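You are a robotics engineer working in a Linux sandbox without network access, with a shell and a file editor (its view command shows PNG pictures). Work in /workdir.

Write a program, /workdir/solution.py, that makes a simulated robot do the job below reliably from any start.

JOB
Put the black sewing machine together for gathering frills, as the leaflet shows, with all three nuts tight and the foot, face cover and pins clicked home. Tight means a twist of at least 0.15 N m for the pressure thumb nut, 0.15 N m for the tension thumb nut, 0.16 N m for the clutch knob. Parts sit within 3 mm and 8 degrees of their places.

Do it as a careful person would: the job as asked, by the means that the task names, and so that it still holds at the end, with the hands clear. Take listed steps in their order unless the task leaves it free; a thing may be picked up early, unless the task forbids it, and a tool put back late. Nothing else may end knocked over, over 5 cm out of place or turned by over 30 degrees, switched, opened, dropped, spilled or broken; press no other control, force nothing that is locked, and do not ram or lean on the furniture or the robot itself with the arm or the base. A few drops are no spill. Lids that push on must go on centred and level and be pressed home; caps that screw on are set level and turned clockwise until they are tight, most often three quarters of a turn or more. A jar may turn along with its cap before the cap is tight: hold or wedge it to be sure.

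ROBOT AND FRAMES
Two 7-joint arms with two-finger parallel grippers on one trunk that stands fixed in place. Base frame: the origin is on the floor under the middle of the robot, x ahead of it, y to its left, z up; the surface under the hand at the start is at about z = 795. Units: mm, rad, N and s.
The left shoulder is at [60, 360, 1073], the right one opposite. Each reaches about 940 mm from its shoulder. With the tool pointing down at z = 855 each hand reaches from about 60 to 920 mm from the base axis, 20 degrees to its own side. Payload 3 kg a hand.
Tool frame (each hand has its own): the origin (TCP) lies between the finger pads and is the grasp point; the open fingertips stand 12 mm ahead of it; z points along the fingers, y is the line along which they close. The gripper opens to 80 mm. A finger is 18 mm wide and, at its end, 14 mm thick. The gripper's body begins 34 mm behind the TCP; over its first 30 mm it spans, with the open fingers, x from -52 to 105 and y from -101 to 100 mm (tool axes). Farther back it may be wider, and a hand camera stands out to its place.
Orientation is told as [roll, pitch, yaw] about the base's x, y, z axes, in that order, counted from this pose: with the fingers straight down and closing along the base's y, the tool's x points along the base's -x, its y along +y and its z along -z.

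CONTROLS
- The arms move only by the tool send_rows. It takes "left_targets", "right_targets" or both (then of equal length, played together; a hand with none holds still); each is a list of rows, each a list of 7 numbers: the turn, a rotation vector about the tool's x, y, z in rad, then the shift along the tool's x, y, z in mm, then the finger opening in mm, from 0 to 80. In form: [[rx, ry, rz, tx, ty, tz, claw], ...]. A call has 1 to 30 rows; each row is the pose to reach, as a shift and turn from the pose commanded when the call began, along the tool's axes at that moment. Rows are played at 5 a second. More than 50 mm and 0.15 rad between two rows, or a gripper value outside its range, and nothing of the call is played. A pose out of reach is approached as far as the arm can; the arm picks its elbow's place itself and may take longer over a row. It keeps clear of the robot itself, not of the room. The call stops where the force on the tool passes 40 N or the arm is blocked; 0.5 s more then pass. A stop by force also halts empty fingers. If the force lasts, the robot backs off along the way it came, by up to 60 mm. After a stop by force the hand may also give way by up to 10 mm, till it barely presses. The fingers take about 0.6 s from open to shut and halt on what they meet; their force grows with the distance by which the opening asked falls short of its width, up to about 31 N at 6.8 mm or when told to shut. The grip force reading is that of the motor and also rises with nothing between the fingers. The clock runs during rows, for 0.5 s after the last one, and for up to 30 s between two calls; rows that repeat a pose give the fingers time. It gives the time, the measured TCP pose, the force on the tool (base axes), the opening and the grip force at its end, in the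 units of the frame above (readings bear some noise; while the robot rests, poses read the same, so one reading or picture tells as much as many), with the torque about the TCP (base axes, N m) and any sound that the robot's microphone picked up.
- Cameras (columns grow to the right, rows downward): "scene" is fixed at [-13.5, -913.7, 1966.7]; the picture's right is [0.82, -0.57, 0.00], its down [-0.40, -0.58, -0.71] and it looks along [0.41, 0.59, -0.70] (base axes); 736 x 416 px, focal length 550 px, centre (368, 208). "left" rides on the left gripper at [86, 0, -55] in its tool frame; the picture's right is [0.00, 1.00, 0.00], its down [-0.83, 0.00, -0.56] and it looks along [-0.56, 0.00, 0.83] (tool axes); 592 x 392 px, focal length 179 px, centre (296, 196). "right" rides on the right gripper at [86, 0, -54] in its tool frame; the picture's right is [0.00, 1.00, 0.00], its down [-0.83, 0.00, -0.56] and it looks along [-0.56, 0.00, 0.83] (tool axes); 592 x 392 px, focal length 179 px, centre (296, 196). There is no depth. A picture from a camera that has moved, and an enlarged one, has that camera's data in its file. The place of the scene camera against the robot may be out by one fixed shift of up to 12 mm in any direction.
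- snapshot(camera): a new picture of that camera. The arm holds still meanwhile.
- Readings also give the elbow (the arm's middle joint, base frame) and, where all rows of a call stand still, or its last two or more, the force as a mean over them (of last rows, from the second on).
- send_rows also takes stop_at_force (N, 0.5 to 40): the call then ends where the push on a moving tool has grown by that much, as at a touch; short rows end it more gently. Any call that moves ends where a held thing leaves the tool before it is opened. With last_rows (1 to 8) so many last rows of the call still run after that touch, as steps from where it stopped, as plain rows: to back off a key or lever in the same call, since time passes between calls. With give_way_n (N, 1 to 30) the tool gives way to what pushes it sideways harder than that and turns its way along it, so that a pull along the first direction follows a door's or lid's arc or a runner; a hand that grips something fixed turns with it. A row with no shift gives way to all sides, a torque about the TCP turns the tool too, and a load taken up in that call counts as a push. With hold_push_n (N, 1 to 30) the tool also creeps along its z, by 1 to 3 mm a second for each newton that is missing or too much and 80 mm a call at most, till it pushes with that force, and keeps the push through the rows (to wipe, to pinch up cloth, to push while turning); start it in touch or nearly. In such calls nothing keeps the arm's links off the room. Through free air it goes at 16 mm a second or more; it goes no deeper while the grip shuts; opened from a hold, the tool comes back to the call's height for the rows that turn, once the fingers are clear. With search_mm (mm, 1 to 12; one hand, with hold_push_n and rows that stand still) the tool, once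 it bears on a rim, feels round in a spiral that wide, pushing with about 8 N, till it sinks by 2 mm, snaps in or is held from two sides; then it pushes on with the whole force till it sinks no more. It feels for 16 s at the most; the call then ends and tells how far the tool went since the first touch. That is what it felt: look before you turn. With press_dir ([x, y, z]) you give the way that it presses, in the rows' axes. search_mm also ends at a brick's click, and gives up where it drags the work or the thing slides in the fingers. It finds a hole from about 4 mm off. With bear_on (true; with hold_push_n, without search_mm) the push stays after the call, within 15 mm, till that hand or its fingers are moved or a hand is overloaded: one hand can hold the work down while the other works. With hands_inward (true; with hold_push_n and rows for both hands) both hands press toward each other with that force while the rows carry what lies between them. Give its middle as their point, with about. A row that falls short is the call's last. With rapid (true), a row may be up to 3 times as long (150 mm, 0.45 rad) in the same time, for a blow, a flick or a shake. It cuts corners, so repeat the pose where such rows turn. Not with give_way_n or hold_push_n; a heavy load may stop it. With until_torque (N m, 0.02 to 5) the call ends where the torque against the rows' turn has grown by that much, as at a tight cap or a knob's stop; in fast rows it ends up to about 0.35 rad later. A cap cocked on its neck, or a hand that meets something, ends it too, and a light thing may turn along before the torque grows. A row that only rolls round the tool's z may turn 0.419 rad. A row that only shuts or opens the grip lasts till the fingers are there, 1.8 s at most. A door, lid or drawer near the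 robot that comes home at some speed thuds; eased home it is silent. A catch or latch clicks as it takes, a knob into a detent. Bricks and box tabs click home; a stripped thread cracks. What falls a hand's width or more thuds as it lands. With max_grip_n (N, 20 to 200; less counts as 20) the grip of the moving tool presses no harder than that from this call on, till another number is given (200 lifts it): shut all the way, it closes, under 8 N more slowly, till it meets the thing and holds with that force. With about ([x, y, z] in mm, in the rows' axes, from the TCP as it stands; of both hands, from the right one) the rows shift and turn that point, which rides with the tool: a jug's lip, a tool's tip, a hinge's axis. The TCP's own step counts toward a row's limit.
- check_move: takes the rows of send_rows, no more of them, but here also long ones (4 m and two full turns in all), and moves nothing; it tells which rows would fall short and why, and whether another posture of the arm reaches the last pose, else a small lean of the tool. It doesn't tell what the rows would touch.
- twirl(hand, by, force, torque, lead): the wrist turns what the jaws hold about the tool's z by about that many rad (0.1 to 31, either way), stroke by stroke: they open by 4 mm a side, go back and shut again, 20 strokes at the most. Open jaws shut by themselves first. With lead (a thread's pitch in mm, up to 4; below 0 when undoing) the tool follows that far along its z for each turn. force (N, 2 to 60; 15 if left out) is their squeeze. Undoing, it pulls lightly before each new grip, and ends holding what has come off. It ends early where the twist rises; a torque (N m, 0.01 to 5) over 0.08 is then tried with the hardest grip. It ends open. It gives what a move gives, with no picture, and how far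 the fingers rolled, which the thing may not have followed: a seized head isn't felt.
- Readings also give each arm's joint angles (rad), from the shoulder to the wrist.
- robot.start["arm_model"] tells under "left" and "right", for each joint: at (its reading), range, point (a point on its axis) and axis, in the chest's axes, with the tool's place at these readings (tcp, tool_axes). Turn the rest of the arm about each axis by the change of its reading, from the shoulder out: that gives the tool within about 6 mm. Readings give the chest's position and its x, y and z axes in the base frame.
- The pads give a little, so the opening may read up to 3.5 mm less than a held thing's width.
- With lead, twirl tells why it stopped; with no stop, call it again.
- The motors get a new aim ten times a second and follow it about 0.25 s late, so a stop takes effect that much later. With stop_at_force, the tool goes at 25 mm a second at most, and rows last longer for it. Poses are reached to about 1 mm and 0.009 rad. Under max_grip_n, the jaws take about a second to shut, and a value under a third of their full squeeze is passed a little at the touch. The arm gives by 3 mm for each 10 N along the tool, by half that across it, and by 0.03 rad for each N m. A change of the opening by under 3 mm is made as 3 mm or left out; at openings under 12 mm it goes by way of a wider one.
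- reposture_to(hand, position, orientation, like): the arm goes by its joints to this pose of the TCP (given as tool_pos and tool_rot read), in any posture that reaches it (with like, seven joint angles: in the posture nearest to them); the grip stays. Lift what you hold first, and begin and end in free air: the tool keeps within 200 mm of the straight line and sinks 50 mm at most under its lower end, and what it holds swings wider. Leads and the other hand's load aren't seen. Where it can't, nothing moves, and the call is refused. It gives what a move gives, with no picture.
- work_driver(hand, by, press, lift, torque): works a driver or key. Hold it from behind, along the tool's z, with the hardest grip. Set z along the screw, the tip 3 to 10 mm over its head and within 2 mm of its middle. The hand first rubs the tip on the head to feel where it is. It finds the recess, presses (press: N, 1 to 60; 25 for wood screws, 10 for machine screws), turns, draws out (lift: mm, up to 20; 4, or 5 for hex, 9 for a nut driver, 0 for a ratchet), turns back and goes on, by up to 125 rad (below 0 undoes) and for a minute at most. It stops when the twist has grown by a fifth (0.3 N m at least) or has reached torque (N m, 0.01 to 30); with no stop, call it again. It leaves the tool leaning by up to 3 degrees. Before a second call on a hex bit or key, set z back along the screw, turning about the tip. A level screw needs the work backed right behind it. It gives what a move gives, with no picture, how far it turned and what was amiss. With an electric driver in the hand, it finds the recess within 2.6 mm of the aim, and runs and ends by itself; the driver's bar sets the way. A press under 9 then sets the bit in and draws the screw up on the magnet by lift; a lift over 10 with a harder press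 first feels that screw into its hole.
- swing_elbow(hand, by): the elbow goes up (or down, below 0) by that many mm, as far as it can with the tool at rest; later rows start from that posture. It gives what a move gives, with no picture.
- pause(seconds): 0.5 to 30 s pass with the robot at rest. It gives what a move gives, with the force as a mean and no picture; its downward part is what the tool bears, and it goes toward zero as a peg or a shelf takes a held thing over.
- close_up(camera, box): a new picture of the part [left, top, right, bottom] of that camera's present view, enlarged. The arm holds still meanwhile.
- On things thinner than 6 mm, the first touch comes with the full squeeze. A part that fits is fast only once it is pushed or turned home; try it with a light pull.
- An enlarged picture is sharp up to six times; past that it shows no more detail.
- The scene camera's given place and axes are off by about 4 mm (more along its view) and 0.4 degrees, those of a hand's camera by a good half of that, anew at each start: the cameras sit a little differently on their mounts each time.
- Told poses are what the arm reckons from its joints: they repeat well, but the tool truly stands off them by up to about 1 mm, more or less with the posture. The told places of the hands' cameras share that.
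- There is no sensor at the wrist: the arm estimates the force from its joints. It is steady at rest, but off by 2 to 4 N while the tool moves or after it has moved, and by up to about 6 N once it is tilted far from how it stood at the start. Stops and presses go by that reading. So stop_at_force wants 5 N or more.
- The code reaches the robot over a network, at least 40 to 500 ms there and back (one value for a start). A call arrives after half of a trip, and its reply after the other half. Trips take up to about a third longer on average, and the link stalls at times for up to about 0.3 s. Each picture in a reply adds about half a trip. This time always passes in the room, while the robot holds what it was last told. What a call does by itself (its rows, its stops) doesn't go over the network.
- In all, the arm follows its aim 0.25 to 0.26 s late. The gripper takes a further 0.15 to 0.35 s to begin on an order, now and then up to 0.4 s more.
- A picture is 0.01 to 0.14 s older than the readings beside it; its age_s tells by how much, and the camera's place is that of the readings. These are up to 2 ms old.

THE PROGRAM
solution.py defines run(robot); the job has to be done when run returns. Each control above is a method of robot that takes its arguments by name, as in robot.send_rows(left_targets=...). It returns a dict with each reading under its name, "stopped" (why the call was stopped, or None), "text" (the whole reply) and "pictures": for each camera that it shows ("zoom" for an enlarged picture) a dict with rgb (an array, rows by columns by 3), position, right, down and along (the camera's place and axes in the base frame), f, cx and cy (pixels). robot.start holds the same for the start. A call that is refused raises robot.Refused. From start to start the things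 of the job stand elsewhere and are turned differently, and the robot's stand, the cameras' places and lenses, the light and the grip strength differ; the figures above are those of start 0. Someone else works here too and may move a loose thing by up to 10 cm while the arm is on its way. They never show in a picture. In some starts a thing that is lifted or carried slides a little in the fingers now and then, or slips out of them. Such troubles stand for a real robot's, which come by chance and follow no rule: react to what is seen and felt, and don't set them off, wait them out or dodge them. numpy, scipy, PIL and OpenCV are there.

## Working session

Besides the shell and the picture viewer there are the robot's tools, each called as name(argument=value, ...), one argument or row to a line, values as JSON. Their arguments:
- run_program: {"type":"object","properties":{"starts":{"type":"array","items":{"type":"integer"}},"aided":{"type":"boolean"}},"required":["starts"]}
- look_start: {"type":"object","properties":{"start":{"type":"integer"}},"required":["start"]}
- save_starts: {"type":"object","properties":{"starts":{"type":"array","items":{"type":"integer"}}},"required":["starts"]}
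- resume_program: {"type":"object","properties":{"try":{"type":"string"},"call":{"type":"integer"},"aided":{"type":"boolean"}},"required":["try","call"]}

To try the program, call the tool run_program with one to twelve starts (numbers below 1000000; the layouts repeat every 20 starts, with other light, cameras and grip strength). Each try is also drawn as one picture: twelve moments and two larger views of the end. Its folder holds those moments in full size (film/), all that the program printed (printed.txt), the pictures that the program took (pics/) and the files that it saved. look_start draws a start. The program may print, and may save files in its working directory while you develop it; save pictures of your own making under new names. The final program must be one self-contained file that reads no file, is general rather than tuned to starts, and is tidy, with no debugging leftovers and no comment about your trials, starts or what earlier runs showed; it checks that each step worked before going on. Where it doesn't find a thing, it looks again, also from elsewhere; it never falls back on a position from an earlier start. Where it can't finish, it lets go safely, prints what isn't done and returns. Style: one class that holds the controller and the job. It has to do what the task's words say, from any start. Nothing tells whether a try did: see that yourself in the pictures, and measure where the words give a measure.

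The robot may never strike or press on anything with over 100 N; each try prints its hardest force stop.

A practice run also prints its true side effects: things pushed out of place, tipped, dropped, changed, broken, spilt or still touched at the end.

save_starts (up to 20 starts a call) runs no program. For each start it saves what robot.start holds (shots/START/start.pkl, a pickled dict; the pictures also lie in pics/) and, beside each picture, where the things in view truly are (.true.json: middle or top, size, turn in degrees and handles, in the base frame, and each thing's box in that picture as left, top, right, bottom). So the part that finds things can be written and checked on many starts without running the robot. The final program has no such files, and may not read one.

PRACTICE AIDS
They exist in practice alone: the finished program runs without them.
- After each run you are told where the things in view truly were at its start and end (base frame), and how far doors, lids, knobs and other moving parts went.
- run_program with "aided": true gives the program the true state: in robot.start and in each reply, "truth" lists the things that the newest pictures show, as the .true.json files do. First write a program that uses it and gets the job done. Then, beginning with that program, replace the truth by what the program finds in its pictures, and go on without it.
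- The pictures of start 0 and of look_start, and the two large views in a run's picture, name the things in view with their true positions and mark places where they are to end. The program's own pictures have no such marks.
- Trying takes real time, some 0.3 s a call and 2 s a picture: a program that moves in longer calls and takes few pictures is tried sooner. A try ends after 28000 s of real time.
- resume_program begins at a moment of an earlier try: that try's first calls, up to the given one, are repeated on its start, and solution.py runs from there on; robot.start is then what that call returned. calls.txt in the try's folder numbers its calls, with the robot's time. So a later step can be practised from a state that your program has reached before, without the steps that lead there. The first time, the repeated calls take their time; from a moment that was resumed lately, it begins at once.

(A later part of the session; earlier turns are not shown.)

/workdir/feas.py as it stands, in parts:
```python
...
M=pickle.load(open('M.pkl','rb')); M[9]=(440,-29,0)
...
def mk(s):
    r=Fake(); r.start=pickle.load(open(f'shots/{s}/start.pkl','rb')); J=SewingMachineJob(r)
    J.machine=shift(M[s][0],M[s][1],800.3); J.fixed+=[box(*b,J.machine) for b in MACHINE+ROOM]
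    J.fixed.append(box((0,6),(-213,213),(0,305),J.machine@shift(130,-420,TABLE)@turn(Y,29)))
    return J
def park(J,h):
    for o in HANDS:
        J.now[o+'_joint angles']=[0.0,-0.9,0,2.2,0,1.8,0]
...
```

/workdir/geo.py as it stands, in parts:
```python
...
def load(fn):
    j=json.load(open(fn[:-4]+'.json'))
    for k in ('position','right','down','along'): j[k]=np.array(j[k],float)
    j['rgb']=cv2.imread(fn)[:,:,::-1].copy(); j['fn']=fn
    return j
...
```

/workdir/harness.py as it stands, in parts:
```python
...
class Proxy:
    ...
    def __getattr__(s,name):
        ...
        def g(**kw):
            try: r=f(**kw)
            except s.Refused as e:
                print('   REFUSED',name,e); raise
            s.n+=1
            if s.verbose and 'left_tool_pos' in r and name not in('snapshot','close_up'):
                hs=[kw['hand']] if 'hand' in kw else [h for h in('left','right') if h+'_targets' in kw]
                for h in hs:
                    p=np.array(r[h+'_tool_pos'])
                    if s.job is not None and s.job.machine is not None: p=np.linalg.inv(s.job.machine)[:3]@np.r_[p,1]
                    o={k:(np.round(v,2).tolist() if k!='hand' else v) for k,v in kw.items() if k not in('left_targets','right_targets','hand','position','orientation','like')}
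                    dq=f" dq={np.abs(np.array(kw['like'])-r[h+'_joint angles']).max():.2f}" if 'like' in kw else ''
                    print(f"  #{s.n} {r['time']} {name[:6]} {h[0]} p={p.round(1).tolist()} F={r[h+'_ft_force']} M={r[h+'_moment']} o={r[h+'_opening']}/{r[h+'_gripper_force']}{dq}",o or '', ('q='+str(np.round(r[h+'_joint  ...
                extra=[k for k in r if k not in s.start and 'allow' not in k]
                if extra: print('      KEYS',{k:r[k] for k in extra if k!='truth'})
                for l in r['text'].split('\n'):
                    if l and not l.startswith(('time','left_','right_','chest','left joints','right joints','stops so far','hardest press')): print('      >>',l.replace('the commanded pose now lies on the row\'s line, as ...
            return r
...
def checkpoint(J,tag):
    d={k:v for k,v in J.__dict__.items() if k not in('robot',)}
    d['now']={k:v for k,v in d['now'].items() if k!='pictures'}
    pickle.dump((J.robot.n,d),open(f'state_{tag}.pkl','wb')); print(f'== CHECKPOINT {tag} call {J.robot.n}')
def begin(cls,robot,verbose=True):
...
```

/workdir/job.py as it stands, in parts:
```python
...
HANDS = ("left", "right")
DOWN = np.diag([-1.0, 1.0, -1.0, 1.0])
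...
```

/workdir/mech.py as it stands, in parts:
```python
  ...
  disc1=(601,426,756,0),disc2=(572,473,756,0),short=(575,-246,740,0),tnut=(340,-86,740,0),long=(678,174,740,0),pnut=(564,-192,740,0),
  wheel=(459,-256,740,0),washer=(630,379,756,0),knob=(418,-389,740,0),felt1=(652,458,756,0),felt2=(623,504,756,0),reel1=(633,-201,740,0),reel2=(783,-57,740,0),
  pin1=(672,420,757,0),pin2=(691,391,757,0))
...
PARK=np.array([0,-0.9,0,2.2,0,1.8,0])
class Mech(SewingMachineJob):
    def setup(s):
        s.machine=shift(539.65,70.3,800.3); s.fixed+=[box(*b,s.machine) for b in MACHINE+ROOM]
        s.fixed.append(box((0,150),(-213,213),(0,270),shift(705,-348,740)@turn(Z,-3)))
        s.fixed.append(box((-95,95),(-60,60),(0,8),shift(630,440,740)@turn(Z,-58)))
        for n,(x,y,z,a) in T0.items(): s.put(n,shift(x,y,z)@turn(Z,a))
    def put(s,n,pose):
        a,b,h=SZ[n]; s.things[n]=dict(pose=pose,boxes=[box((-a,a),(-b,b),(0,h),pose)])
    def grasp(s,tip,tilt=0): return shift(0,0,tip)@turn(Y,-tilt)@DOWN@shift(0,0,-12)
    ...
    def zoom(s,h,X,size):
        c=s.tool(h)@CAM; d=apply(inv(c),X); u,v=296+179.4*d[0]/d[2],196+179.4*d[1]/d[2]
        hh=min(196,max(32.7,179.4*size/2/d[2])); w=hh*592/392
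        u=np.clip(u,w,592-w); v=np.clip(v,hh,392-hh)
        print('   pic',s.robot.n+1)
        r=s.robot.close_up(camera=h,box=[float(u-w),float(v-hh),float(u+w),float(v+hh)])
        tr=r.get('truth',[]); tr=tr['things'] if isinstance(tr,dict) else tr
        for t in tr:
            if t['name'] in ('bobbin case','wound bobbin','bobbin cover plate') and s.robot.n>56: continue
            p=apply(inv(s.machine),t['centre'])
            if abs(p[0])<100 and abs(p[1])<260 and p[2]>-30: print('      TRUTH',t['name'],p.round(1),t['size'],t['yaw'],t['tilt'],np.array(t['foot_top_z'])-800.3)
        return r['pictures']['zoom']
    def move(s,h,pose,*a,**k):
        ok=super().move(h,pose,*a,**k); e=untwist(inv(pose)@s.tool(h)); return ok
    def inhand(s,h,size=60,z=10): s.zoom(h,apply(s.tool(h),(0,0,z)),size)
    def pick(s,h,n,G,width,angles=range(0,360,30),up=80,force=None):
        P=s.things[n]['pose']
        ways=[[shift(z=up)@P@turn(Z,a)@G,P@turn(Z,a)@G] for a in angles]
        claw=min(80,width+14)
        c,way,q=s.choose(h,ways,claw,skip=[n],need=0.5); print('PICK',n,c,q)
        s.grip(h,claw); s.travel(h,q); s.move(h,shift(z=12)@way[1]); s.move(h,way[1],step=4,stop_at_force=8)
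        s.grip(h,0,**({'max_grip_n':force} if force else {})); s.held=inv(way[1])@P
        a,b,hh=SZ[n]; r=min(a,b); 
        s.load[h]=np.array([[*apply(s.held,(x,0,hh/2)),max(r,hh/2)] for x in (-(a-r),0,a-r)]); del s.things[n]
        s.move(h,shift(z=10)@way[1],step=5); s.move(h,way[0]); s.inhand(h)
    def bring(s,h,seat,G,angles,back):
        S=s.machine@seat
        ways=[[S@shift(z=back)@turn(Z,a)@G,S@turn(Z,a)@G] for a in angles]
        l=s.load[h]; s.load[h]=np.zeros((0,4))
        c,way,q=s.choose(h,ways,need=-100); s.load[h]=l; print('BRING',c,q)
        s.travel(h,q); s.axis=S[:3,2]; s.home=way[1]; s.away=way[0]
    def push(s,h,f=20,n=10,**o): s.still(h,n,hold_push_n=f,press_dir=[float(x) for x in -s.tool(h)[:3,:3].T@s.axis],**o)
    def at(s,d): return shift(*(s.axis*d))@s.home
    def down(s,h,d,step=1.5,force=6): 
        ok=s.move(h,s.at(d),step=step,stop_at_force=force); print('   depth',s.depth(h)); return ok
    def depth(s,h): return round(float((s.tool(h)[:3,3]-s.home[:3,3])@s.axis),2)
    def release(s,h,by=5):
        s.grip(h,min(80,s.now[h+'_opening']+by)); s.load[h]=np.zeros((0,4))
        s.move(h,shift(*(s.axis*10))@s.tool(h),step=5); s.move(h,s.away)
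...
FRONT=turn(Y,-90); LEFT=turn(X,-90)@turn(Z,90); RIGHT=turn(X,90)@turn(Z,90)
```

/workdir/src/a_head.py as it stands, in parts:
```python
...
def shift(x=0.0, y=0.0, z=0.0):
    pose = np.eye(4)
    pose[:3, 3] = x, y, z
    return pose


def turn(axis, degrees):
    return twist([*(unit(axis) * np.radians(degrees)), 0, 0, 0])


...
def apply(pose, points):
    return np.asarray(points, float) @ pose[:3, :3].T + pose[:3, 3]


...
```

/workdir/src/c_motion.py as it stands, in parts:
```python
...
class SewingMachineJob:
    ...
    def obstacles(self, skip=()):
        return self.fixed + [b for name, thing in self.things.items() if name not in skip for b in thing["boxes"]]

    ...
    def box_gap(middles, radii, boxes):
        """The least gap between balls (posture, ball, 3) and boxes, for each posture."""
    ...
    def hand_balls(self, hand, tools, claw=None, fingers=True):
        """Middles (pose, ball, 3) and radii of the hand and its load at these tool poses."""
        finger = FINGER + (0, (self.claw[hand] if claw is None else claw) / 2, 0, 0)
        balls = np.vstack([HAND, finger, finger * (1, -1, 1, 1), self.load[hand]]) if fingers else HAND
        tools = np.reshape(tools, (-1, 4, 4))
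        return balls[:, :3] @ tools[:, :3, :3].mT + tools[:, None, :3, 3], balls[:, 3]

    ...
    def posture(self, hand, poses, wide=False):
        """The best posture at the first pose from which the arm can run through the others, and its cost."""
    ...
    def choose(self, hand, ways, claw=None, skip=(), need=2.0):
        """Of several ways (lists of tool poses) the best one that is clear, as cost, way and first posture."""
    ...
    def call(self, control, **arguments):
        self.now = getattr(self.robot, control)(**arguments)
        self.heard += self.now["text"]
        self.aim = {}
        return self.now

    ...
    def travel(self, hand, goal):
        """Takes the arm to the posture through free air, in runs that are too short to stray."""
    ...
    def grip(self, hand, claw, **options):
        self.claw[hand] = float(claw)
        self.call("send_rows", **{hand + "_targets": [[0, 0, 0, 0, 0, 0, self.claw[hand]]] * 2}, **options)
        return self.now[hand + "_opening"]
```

```bash
cd /workdir; cat runs/013*/printed.txt runs/014*/printed.txt; tail -3 runs/011_start0/calls.txt
```

```text
resumed /workdir/runs/010_start0/state_plate.pkl 0.0
PICK foot 2.639827329694569 [ 0.14 -0.12  0.34  2.94  0.13  0.31 -0.31]
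  #57 92.8 send_r l p=[-0.2, 141.7, 115.9] F=[1.1, 0.5, -0.3] M=[-0.09, 0.07, -0.22] o=28.1/0.1  
      KEYS {'left_mean force': [0.95, 0.43, -0.3], 'right_mean force': [0.22, 0.31, -0.01]}
  #58 95.2 repost l p=[-187.4, 241.2, 215.6] F=[0.6, 0.4, 0.0] M=[0.1, 0.07, -0.16] o=28.1/0.0 dq=0.01  
  #59 97.8 repost l p=[-180.8, 149.0, 47.0] F=[0.4, 1.5, -0.7] M=[-0.16, 0.19, -0.08] o=28.1/0.0 dq=0.06  
  #60 99.2 send_r l p=[-182.0, 149.3, -19.4] F=[0.0, -0.2, 1.1] M=[0.04, -0.05, -0.12] o=28.1/0.0  
  #61 100.8 send_r l p=[-180.8, 148.8, -32.8] F=[0.2, -0.5, 1.0] M=[-0.04, 0.06, -0.12] o=28.1/0.1 {'stop_at_force': 8} 
  #62 102.5 send_r l p=[-181.0, 148.8, -32.9] F=[0.2, -0.6, 1.0] M=[-0.03, 0.06, -0.11] o=13.3/31.4  
      KEYS {'left_mean force': [0.19, -0.54, 0.88], 'right_mean force': [-0.85, -0.06, -0.2]}
  #63 104.1 send_r l p=[-181.6, 149.2, -22.9] F=[0.4, -0.2, -0.4] M=[-0.03, 0.14, -0.09] o=13.3/31.3  
  #64 105.5 send_r l p=[-181.2, 148.5, 48.5] F=[1.0, -0.8, -1.3] M=[0.0, 0.16, 0.01] o=13.3/30.8  
   pic 65
BRING 4.191078356153039 [ 0.01  0.04  0.28  2.61 -0.03  0.49 -0.06]
  #66 107.5 repost l p=[-61.8, 160.2, 78.0] F=[0.0, -0.4, -1.1] M=[-0.04, -0.04, -0.08] o=13.3/30.6 dq=0.18  
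  #67 108.8 send_r l p=[-61.8, 159.9, 35.5] F=[0.7, 0.2, 0.6] M=[0.08, -0.09, 0.04] o=13.3/31.4  
  #68 111.3 send_r l p=[-62.4, 159.1, 27.0] F=[0.5, -0.7, 0.9] M=[0.16, -0.03, 0.09] o=13.3/31.0 {'stop_at_force': 6} 
      KEYS {'stopped in row 8 (left hand)': "the force on the tool changed by as much as was asked; the commanded pose now lies on the row's line, as far along as the tool got"}
      >> stopped in row 8 (left hand): force; 
   depth -1.0
  #69 112.7 send_r l p=[-61.8, 159.8, 27.0] F=[0.3, -0.7, 1.0] M=[0.08, -0.05, 0.04] o=25.5/0.0  
      KEYS {'left_mean force': [0.35, -0.61, 0.9], 'right_mean force': [-1.33, 0.04, 0.09]}
  #70 114.1 send_r l p=[-62.1, 159.4, 36.8] F=[0.3, -0.7, 0.0] M=[0.16, -0.08, -0.07] o=25.5/0.2  
  #71 115.2 send_r l p=[-62.4, 160.8, 78.3] F=[0.6, 0.0, 0.1] M=[-0.08, 0.09, 0.03] o=25.5/0.1  
   pic 72
      TRUTH gathering foot [-69.6 163.7  15.7] [18.0, 32.0, 32.0] -112.0 90 [-0.3 31.7]
Traceback (most recent call last):
  File "solution.py", line 12, in run
    c,way,q=J.choose(h,[[P@shift(-40,0,25)@G,P@G,M@shift(-50,77.3,0)@G,M@shift(-8,77.3,0)@G]],need=-100); print(c,q,J.box_gap(*J.hand_balls(h,way,fingers=False),J.obstacles()))
                                                                                                                               ~~~~~~~~~~~~^^^^^^^^^^^^^^^^^^^^^
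  File "/workdir/job.py", line 194, in hand_balls
    tools = np.reshape(tools, (-1, 4, 4))
ValueError: cannot reshape array of size 1 into shape (4,4)
resumed /workdir/runs/011_start0/state_face.pkl 1.800000000000006
  #124 207.2 send_r l p=[0.5, 182.8, 132.7] F=[0.4, 0.2, 0.6] M=[-0.22, -0.23, -0.33] o=0.0/23.9  
      KEYS {'left_mean force': [0.35, 0.2, 0.45], 'right_mean force': [-0.66, 0.15, 0.22]}
  #125 208.3 send_r l p=[-0.0, 132.9, 133.4] F=[0.2, 0.9, -0.3] M=[-0.16, -0.06, -0.2] o=0.0/24.3  
  #126 210.6 send_r l p=[0.1, 128.2, 133.1] F=[-0.1, 1.6, -1.0] M=[-0.2, -0.08, -0.05] o=0.0/24.1 {'stop_at_force': 6} 
      KEYS {'stopped in row 7 (left hand)': "the force on the tool changed by as much as was asked; the commanded pose now lies on the row's line, as far along as the tool got"}
      >> stopped in row 7 (left hand): force; 
   depth 15.2
  #127 214.3 send_r l p=[0.5, 126.8, 133.6] F=[-6.1, 26.3, 5.6] M=[-0.31, -0.09, -0.25] o=0.0/23.9 {'hold_push_n': 26, 'press_dir': [-0.0, 0.0, 1.0]} 
      KEYS {'left_mean force': [-6.03, 23.88, 4.76], 'right_mean force': [-0.46, -0.05, -0.1], 'heard': 'snap'}
      >> heard: snap
   depth 13.8
time: 214.3
left_tool_pos: [540.1, 197.1, 933.9]
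left_tool_rot: [-2.599, 1.571, -1.021]
left_ft_force: [-6.1, 26.3, 5.6]
left_mean force: [-6.03, 23.88, 4.76]
left_moment: [-0.31, -0.09, -0.25]
left_opening: 0.0
left_gripper_force: 23.9
left_joint angles: [-0.23, 0.431, 0.136, 2.278, 1.459, 1.56, 0.44]
left_elbow: [262.7, 395.9, 1325.9]
right_tool_pos: [308.0, -359.2, 1313.8]
right_tool_rot: [-0.001, -0.045, 0.002]
right_ft_force: [-0.4, -0.1, -0.1]
right_mean force: [-0.46, -0.05, -0.1]
right_moment: [0.01, -0.02, -0.04]
right_opening: 80.2
right_gripper_force: 0.1
right_joint angles: [0.002, -0.902, 0.0, 2.201, -0.002, 1.798, -0.002]
right_elbow: [-137.1, -359.9, 1334.0]
left joints allow a turn about the tool's z of: [4.014, -1.571]
chest position: [-0.3, 0.7, 1072.9]
chest axes: [[1.0, 0.0, 0.0003], [0.0, 1.0, -0.0007], [-0.0003, 0.0007, 1.0]]
heard: snap
stops so far: 3, the hardest at 40 N
  #128 215.5 send_r l p=[0.2, 170.7, 131.6] F=[-0.1, -0.5, -0.1] M=[-0.07, -0.07, 0.13] o=0.0/24.4  
PICK disc1 2.9171571985951728 [ 0.27  0.39 -0.38  2.23  0.27  0.56  1.79]
  #129 217.1 send_r l p=[0.2, 170.7, 131.6] F=[-0.2, -0.4, -0.1] M=[-0.06, -0.08, 0.13] o=39.9/0.0  
      KEYS {'left_mean force': [-0.3, -0.36, -0.01], 'right_mean force': [-1.06, -0.96, -0.51]}
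  #130 218.8 repost l p=[0.6, 170.1, 329.9] F=[-0.1, -0.5, -1.1] M=[-0.27, -0.21, -0.04] o=39.9/0.2 dq=0.01  
  #131 221.3 repost l p=[61.8, 355.2, 45.3] F=[0.5, -0.5, -0.5] M=[0.09, 0.19, -0.05] o=39.9/0.0 dq=0.00  
  #132 222.8 send_r l p=[61.0, 357.0, -22.5] F=[-0.3, 0.5, -0.3] M=[0.03, 0.07, 0.03] o=39.9/0.2  
  #133 224.3 send_r l p=[62.1, 354.8, -33.5] F=[-0.6, -0.2, -0.3] M=[-0.01, 0.0, -0.06] o=39.9/0.0 {'stop_at_force': 8} 
  #134 225.8 send_r l p=[62.0, 354.9, -33.5] F=[-0.6, -0.2, -0.3] M=[-0.01, 0.01, -0.05] o=25.5/30.8  
      KEYS {'left_mean force': [-0.58, -0.21, -0.36], 'right_mean force': [0.67, -0.33, 0.32]}
  #135 227.0 send_r l p=[61.1, 356.1, -24.7] F=[-0.1, 0.1, -0.4] M=[-0.05, 0.06, -0.06] o=25.5/30.9  
  #136 228.4 send_r l p=[60.8, 355.9, 46.0] F=[-0.2, 0.0, -0.8] M=[0.11, 0.01, -0.14] o=25.5/31.0  
   pic 137
      TRUTH gathering foot [-46.6  76.7  15.7] [18.0, 32.0, 32.0] -89.0 90 [-0.3 31.7]
      TRUTH face cover [  0.4 103.7 132.7] [122.0, 44.0, 23.0] -180.0 90 [ 71.7 193.7]
BRING 7.680882397047666 [ 2.25  0.56 -1.22  2.8  -2.05  1.05  0.13]
  #138 231.3 repost l p=[61.0, 356.2, 329.4] F=[-0.3, -0.9, -0.1] M=[0.18, 0.07, -0.06] o=25.5/31.1 dq=0.11  
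  #139 232.7 repost l p=[-10.1, 275.7, 344.5] F=[-0.3, 0.3, 0.7] M=[-0.24, 0.03, -0.1] o=25.5/31.2 dq=0.04  
  #140 234.1 repost l p=[-70.8, 240.7, 367.6] F=[0.0, 1.5, -0.2] M=[0.07, 0.03, -0.16] o=25.5/31.0 dq=0.01  
  #141 235.4 repost l p=[-111.8, 229.7, 398.2] F=[-0.1, 0.3, -0.7] M=[-0.15, 0.07, 0.02] o=25.5/30.9 dq=0.08  
  #142 236.7 repost l p=[-140.3, 226.3, 437.0] F=[0.1, -0.9, -0.7] M=[-0.12, 0.08, -0.2] o=25.5/31.4 dq=0.09  
  #143 238.1 repost l p=[-166.2, 223.7, 488.3] F=[0.1, -0.8, -0.3] M=[-0.37, -0.01, -0.1] o=25.5/31.2 dq=0.11  
  #144 239.6 repost l p=[-176.1, 223.6, 507.8] F=[-0.9, 0.5, -1.0] M=[-0.31, -0.01, -0.45] o=25.5/30.8 dq=0.04  
  #145 241.0 repost l p=[-138.3, 126.8, 447.3] F=[-0.3, 0.5, -0.4] M=[-0.32, -0.07, -0.11] o=25.5/30.9 dq=0.04  
  #146 242.5 repost l p=[-121.4, 54.4, 371.4] F=[-0.4, -0.2, -1.5] M=[-0.43, -0.12, -0.13] o=25.5/31.3 dq=0.10  
  #147 243.8 repost l p=[-116.2, 17.8, 305.1] F=[-0.3, -1.7, -0.4] M=[-0.59, -0.14, -0.21] o=25.5/31.2 dq=0.05  
  #148 245.1 repost l p=[-115.5, 2.5, 233.4] F=[1.0, -1.2, -1.1] M=[-0.56, -0.36, -0.12] o=25.5/31.2 dq=0.16  
  #149 246.3 repost l p=[-115.3, 9.9, 180.6] F=[0.0, -1.4, -0.8] M=[-0.54, -0.28, -0.14] o=25.5/30.6 dq=0.08  
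  #150 247.6 repost l p=[-112.8, 35.9, 138.0] F=[1.0, -1.6, -1.1] M=[-0.47, -0.31, 0.11] o=25.5/31.1 dq=0.05  
  #151 248.9 repost l p=[-108.5, 71.8, 117.8] F=[1.4, -2.1, 0.0] M=[-0.51, -0.2, 0.14] o=25.5/30.7 dq=0.02  
== CHECKPOINT disc0 call 151
  #152 249.9 send_r l p=[-81.1, 72.2, 117.7] F=[0.5, -0.4, -0.9] M=[-0.57, -0.21, -0.2] o=25.5/30.9  
   pic 153
      TRUTH tension disc [-72.6  72.7 117.7] [26.0, 26.0, 4.0] 109.0 91 [104.7 131.7]
      TRUTH gathering foot [-46.6  76.7  15.7] [18.0, 32.0, 32.0] -89.0 90 [-0.3 31.7]
      TRUTH face cover [  0.4 103.7 132.7] [122.0, 44.0, 23.0] -180.0 90 [ 71.7 193.7]
  #154 255.6 send_r l p=[-41.9, 71.9, 117.8] F=[0.8, -0.6, -1.5] M=[-0.56, -0.2, -0.18] o=25.5/30.8 {'stop_at_force': 6} 
      KEYS {'stopped in row 22 (left hand)': "the force on the tool changed by as much as was asked; the commanded pose now lies on the row's line, as far along as the tool got"}
      >> stopped in row 22 (left hand): force; 
   depth 2.95
   pic 155
      TRUTH tension disc [-32.6  72.7 117.7] [26.0, 26.0, 4.0] 108.0 91 [104.7 131.7]
      TRUTH gathering foot [-46.6  76.7  15.7] [18.0, 32.0, 32.0] -89.0 90 [-0.3 31.7]
      TRUTH face cover [  0.4 103.7 132.7] [122.0, 44.0, 23.0] -180.0 90 [ 71.7 193.7]
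  #156 257.3 send_r l p=[-41.9, 71.9, 117.8] F=[0.8, -0.6, -1.2] M=[-0.56, -0.21, -0.18] o=30.4/0.0  
      KEYS {'left_mean force': [0.83, -0.58, -1.27], 'right_mean force': [0.33, -0.42, -1.36]}
  #157 258.5 send_r l p=[-51.9, 71.9, 117.9] F=[0.4, -0.8, -0.9] M=[-0.36, -0.13, -0.08] o=30.4/0.0  
  #158 259.6 send_r l p=[-108.4, 72.2, 117.1] F=[2.5, -2.3, -0.9] M=[-0.32, -0.24, 0.07] o=30.4/0.1  
   pic 159
      TRUTH tension disc [-32.6  72.7 116.7] [26.0, 26.0, 4.0] 90.0 90 [103.7 130.7]
      TRUTH gathering foot [-46.6  76.7  15.7] [18.0, 32.0, 32.0] -89.0 90 [-0.3 31.7]
      TRUTH face cover [  0.4 103.7 132.7] [122.0, 44.0, 23.0] -180.0 90 [ 71.7 193.7]
== CHECKPOINT disc1 call 159
121 205.5 s send_rows
122 207.0 s send_rows
123 207.3 s close_up
```

```bash
cd /workdir && sed -i "/extra=\[k for k in r/d;/if extra: print/d" harness.py && cat > feas4.py <<'E'
from feas import *
import sys
spots=[(-76,172,-8),(-76,150,-20),(-78,-35,0),(-74,0,15)]
J=mk(0)
for sp in spots:
    P=J.machine@shift(sp[0],sp[1],0)@turn(Z,sp[2])
    print(sp,J.box_gap(*J.hand_balls('left',P@shift(0,0,28)@DOWN,fingers=False),J.obstacles()))
for s in map(int,sys.argv[1:]):
    J=mk(s); park(J,'left'); M_=J.machine; out=[]
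    for h in HANDS:
      for th in (60,52,45):
        G=shift(-9,0,22)@turn(Y,-th)@DOWN; xm={60:-8,52:-17,45:-24}[th]
        row=[]
        for sp in spots:
            P=M_@shift(sp[0],sp[1],0)@turn(Z,sp[2])
            q,c=J.posture(h,[M_@shift(xm,77.3,0)@G,M_@shift(-60,77.3,0)@G,P@G,P@shift(-20,0,20)@G],True)
            row.append(c)
        out.append(f'{h[0]}{th} '+' '.join(f'{c:4.1f}' for c in row))
    print(s,M[s][:2],' | '.join(out),flush=True)
E
(OMP_NUM_THREADS=1 python feas4.py 0 1 2 3 5 7 8 > /tmp/a.txt &  OMP_NUM_THREADS=1 python feas4.py 9 10 11 13 14 16 17 > /tmp/b.txt; wait); cat /tmp/a.txt; tail -7 /tmp/b.txt
```

```text
(-76, 172, -8) [2.89]
(-76, 150, -20) [12.77]
(-78, -35, 0) [-3.38]
(-74, 0, 15) [-6.38]
0 (np.int64(539), np.int64(70)) l60  inf  inf  1.6  2.7 | l52  inf  inf  2.2  inf | l45  inf  inf  2.7  4.8 | r60  inf  inf  inf  inf | r52  4.6  4.6  inf  4.1 | r45  1.3  1.3  3.4  3.5
1 (np.int64(489), np.int64(123)) l60  inf  inf  2.0  2.0 | l52  inf  inf  2.1  2.7 | l45  inf  inf  3.3  inf | r60  inf  inf  inf  inf | r52  inf  inf  inf  inf | r45  3.9  4.3  5.0  4.3
2 (np.int64(539), np.int64(169)) l60  inf  inf  3.0  3.0 | l52  inf  inf  3.0  3.2 | l45  3.8  3.2  2.4  3.5 | r60  3.8  5.1  inf  inf | r52  2.9  4.0  inf  3.3 | r45  2.1  3.0  2.2  1.2
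3 (np.int64(639), np.int64(-80)) l60  2.0  inf  3.4  4.7 | l52  3.5  6.7  2.8  3.0 | l45  2.9  3.1  2.7  2.7 | r60  4.7  4.9  1.5  3.0 | r52  3.1  3.1  2.4  2.7 | r45  2.7  2.7  2.1  2.1
5 (np.int64(591), np.int64(-79)) l60  1.5  inf  5.0  inf | l52  3.2  inf  3.5  5.0 | l45  4.2  inf  2.8  2.8 | r60  inf  inf  1.5  2.5 | r52  5.0  5.3  1.7  3.0 | r45  2.9  2.8  2.5  2.5
7 (np.int64(538), np.int64(-129)) l60  2.6  2.6  inf  inf | l52  4.1  5.2  inf  inf | l45  4.4  5.1  3.9  4.6 | r60  inf  inf  1.5  2.7 | r52  inf  inf  1.6  2.8 | r45  6.1  6.5  2.8  2.8
8 (np.int64(489), np.int64(340)) l60  inf  inf  inf  inf | l52  inf  inf  inf  inf | l45  3.7  3.5  inf  inf | r60  inf  inf  inf  inf | r52  inf  inf  inf  inf | r45  inf  inf  inf  inf
9 (440, -29) l60  3.3  3.0  3.5  3.1 | l52  2.8  3.1  inf  inf | l45  4.2  3.7  inf  inf | r60  inf  inf  3.0  2.7 | r52  inf  inf  inf  inf | r45  inf  inf  inf  inf
10 (np.int64(440), np.int64(70)) l60  inf  inf  2.5  2.3 | l52  inf  inf  2.7  3.3 | l45  inf  inf  4.2  inf | r60  inf  inf  inf  inf | r52  inf  inf  inf  inf | r45  inf  inf  inf  inf
11 (np.int64(538), np.int64(269)) l60  inf  inf  inf  inf | l52  inf  inf  inf  inf | l45  3.2  3.0  3.2  3.4 | r60  inf  inf  inf  3.6 | r52  inf  inf  2.9  1.4 | r45  inf  inf  1.3  1.3
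13 (np.int64(486), np.int64(121)) l60  inf  inf  2.0  2.1 | l52  inf  inf  2.1  2.7 | l45  inf  inf  3.4  inf | r60  inf  inf  inf  inf | r52  inf  inf  inf  inf | r45  4.0  4.4  5.8  4.4
14 (np.int64(487), np.int64(23)) l60  3.0  inf  2.4  2.9 | l52  3.0  inf  3.3  inf | l45  3.5  inf  inf  inf | r60  inf  inf  inf  inf | r52  inf  inf  inf  inf | r45  6.0  inf  inf  6.6
16 (np.int64(636), np.int64(71)) l60  inf  inf  1.7  3.0 | l52  3.6  3.5  2.5  2.2 | l45  1.7  1.7  1.7  2.4 | r60  3.0  3.0  4.3  3.4 | r52  1.3  2.2  1.5  2.7 | r45  1.2  1.2  1.2  1.7
17 (np.int64(591), np.int64(217)) l60  inf  inf  inf  inf | l52  inf  inf  inf  inf | l45  2.4  2.3  2.1  2.2 | r60  inf  inf  3.7  2.3 | r52  inf  inf  1.3  1.3 | r45  inf  inf  1.2  1.2
```

```bash
cd /workdir && python - <<'E'
s=open('/workdir/mech.py').read()
s=s.replace("knob=(418,-389,740,0)","knob=(422,-389,740,0)")
s=s.replace("            if t['name'] in ('bobbin case','wound bobbin','bobbin cover plate') and s.robot.n>56: continue\n","")
s=s.replace("if abs(p[0])<100 and abs(p[1])<260 and p[2]>-30: print(","key=(t['name'],tuple(t['centre']),t['tilt'],t['yaw'])\n            if key in SEEN: continue\n            SEEN.add(key)\n            if abs(p[0])<130 and abs(p[1])<300 and p[2]>-30: print(")
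s=s.replace("class Mech(","SEEN=set()\nclass Mech(")
s=s.replace("; s.inhand(h)\n    def bring","\n    def bring")
open('/workdir/mech.py','w').write(s)
s=open('/workdir/harness.py').read()
s=s.replace("if s.verbose and 'left_tool_pos' in r and name not in('snapshot','close_up'):","if s.verbose and 'left_tool_pos' in r and name not in('snapshot','close_up') and (s.verbose>1 or r['stopped'] or 'heard' in r or 'out of reach' in r['text'] or name!='reposture_to' and (len(kw)>1 or 'mean force' in r['text'])):")
s=s.replace(" M={r[h+'_moment']}"," M={np.linalg.norm(r[h+'_moment']):.2f}")
s=s.replace("if l and not l.startswith((","if l and 'changed by as much' not in l and not l.startswith((")
s=s.replace("{dq}\",o or ''","{dq}\",'STOP' if r['stopped'] else '',*o.values()")
open('/workdir/harness.py','w').write(s)
E
cat > solution.py <<'E'
import sys; sys.path.insert(0,'/workdir')
from mech import *
def run(robot):
  J=begin(Mech,robot,1); J.setup(); h='left'; M=J.machine; k=int(os.getcwd().split('start')[-1]); print(k,robot.start['truth'][:2] if isinstance(robot.start['truth'],list) else '')
  J.park('right'); Mp=lambda *p:apply(M,p)
  if k==0:
    J.put('foot',shift(358.3,219.3,740)@turn(Z,-38))
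    spot=shift(-76,172,0)@turn(Z,-10)
    G=J.grasp(16,0); J.pick(h,'foot',G,14,angles=(0,)); J.bring(h,spot,G,[0],50)
    J.move(h,J.at(8)); J.down(h,-3); J.release(h,12); J.zoom(h,apply(M@spot,(0,0,16)),60)
    P=M@spot; h='right'; J.park('left'); J.grip(h,26)
    G=shift(-7,0,22)@turn(Y,-45)@DOWN
    c,way,q=J.choose(h,[[P@shift(-30,0,30)@G,P@G,M@shift(-60,77.3,0)@G,M@shift(-26,77.3,0)@G,M@shift(-8,124,0)@G]],need=-100); print(c,q,J.box_gap(*J.hand_balls(h,way,fingers=False),J.obstacles()))
    J.travel(h,q); J.zoom(h,apply(P,(0,0,16)),60)
    J.move(h,way[1],step=10,stop_at_force=8); J.grip(h,0); 
    J.move(h,shift(z=3)@way[1]); J.move(h,shift(z=3)@way[2]); J.move(h,M@shift(-27,77.3,2)@G); J.zoom(h,Mp(-20,77,30),60); checkpoint(J,'foot1')
    J.home=M@shift(-27,77.3,0)@G; J.axis=Z; J.down(h,-3,step=1); J.grip(h,80)
    J.move(h,M@shift(-50,77.3,2)@G); J.zoom(h,Mp(-20,77,30),60)
    F=turn(Y,-45)@DOWN@shift(9,47.2,-12)
    J.move(h,M@shift(-40,77.3,20)@F); J.home=M@shift(-3,77.3,20)@F; J.axis=-X; checkpoint(J,'foot2')
    J.down(h,12,step=2); J.zoom(h,Mp(-5,77,20),60); J.down(h,-3,step=1); J.zoom(h,Mp(-5,77,20),60); J.push(h,26,15); J.move(h,J.at(30)); J.zoom(h,Mp(-5,77,20),60)
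  if k==20:
    G=J.grasp(-1)
    for n,x in (('disc1',-30),('disc2',-34)):
        J.pick(h,n,G,26); J.bring(h,shift(x,72.2,117.7)@FRONT,G,[0,90,180,270],60)
        J.move(h,J.at(38)); J.down(h,-3,step=2.5); J.release(h)
    J.zoom(h,Mp(-45,72,118),60); J.park(h); h='right'
    G=J.grasp(3); J.pick(h,'short',G,16); J.bring(h,shift(-38,72.2,117.7)@FRONT,G,[0,90,180,270],60)
    J.move(h,J.at(30)); J.zoom(h,Mp(-65,72,118),60); J.down(h,-3,step=2); J.release(h); J.zoom(h,Mp(-45,72,118),60)
    G=J.grasp(3); J.pick(h,'tnut',G,26); J.bring(h,shift(-50,72.2,117.7)@FRONT,G,[0,90,180,270],50)
    J.move(h,J.at(19)); J.zoom(h,Mp(-65,72,118),60); J.down(h,-3,step=1); checkpoint(J,'tnut0')
    for i in range(3):
        J.call('twirl',hand=h,by=6.3,force=15,torque=0.25,lead=1.0); print(J.depth(h)); J.zoom(h,Mp(-55,72,118),60)
  if k==40:
    G=J.grasp(8); J.pick(h,'long',G,13); J.bring(h,shift(0,74,203),G,range(0,360,45),60)
    J.move(h,J.at(38)); J.zoom(h,Mp(0,74,235),60); J.down(h,-3,step=2); J.release(h); J.zoom(h,Mp(0,74,220),60); J.park(h); h='right'
    G=J.grasp(3); J.pick(h,'pnut',G,24); J.bring(h,shift(0,74,222),G,range(0,360,45),50)
    J.move(h,J.at(20)); J.zoom(h,Mp(0,74,235),60); J.down(h,-3,step=1); checkpoint(J,'pnut0'); J.zoom(h,Mp(0,74,230),60)
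    for i in range(2):
        J.call('twirl',hand=h,by=9.4,force=15,torque=0.25,lead=1.5); print(J.depth(h)); J.zoom(h,Mp(0,74,230),60)
    J.claw[h]=J.now[h+'_opening']; J.load[h]=np.zeros((0,4)); J.move(h,J.away)
    G=J.grasp(18); J.pick(h,'wheel',G,33); J.inhand(h,120); J.bring(h,shift(0,-185,147.2)@RIGHT,G,[0,90,180,270],80)
    J.move(h,J.at(52)); J.zoom(h,Mp(0,-235,147),80); J.down(h,-3,step=2); J.release(h); J.zoom(h,Mp(0,-215,147),80)
    G=J.grasp(3); J.pick(h,'knob',G,44); J.bring(h,shift(0,-217,147.2)@RIGHT,G,[0,90,180,270],60)
    J.move(h,J.at(20)); J.zoom(h,Mp(0,-235,147),80); J.down(h,-3,step=1); checkpoint(J,'knob0')
    for i in range(2):
        J.call('twirl',hand=h,by=9.4,force=15,torque=0.25,lead=1.5); print(J.depth(h)); J.zoom(h,Mp(0,-225,147),80)
  if k==60:
    for n,y in (('pin1',-17),('pin2',-83.5)):
        G=J.grasp(42); J.pick(h,n,G,6,up=60); J.inhand(h,80,30); J.bring(h,shift(0,y,183),G,range(0,360,45),40)
        J.move(h,J.at(18)); J.zoom(h,Mp(0,y,205),70); J.down(h,-5,step=1); J.push(h,26,15); J.release(h); J.zoom(h,Mp(0,y,220),80)
    checkpoint(J,'pins')
    G=J.grasp(-1); J.pick(h,'felt1',G,28); J.bring(h,shift(0,-17,195),G,range(0,360,45),80)
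    J.move(h,J.at(55)); J.zoom(h,Mp(0,-17,245),70); J.down(h,5,step=2); J.release(h); J.zoom(h,Mp(0,-17,220),80); J.park(h); h='right'
    G=J.grasp(24); J.pick(h,'reel1',G,31); J.bring(h,shift(0,-17,199),G,range(0,360,45),80)
    J.move(h,J.at(50)); J.zoom(h,Mp(0,-17,245),70); J.down(h,-3,step=2); J.release(h); J.zoom(h,Mp(0,-17,220),80)
E
```

```text
(no output)
```

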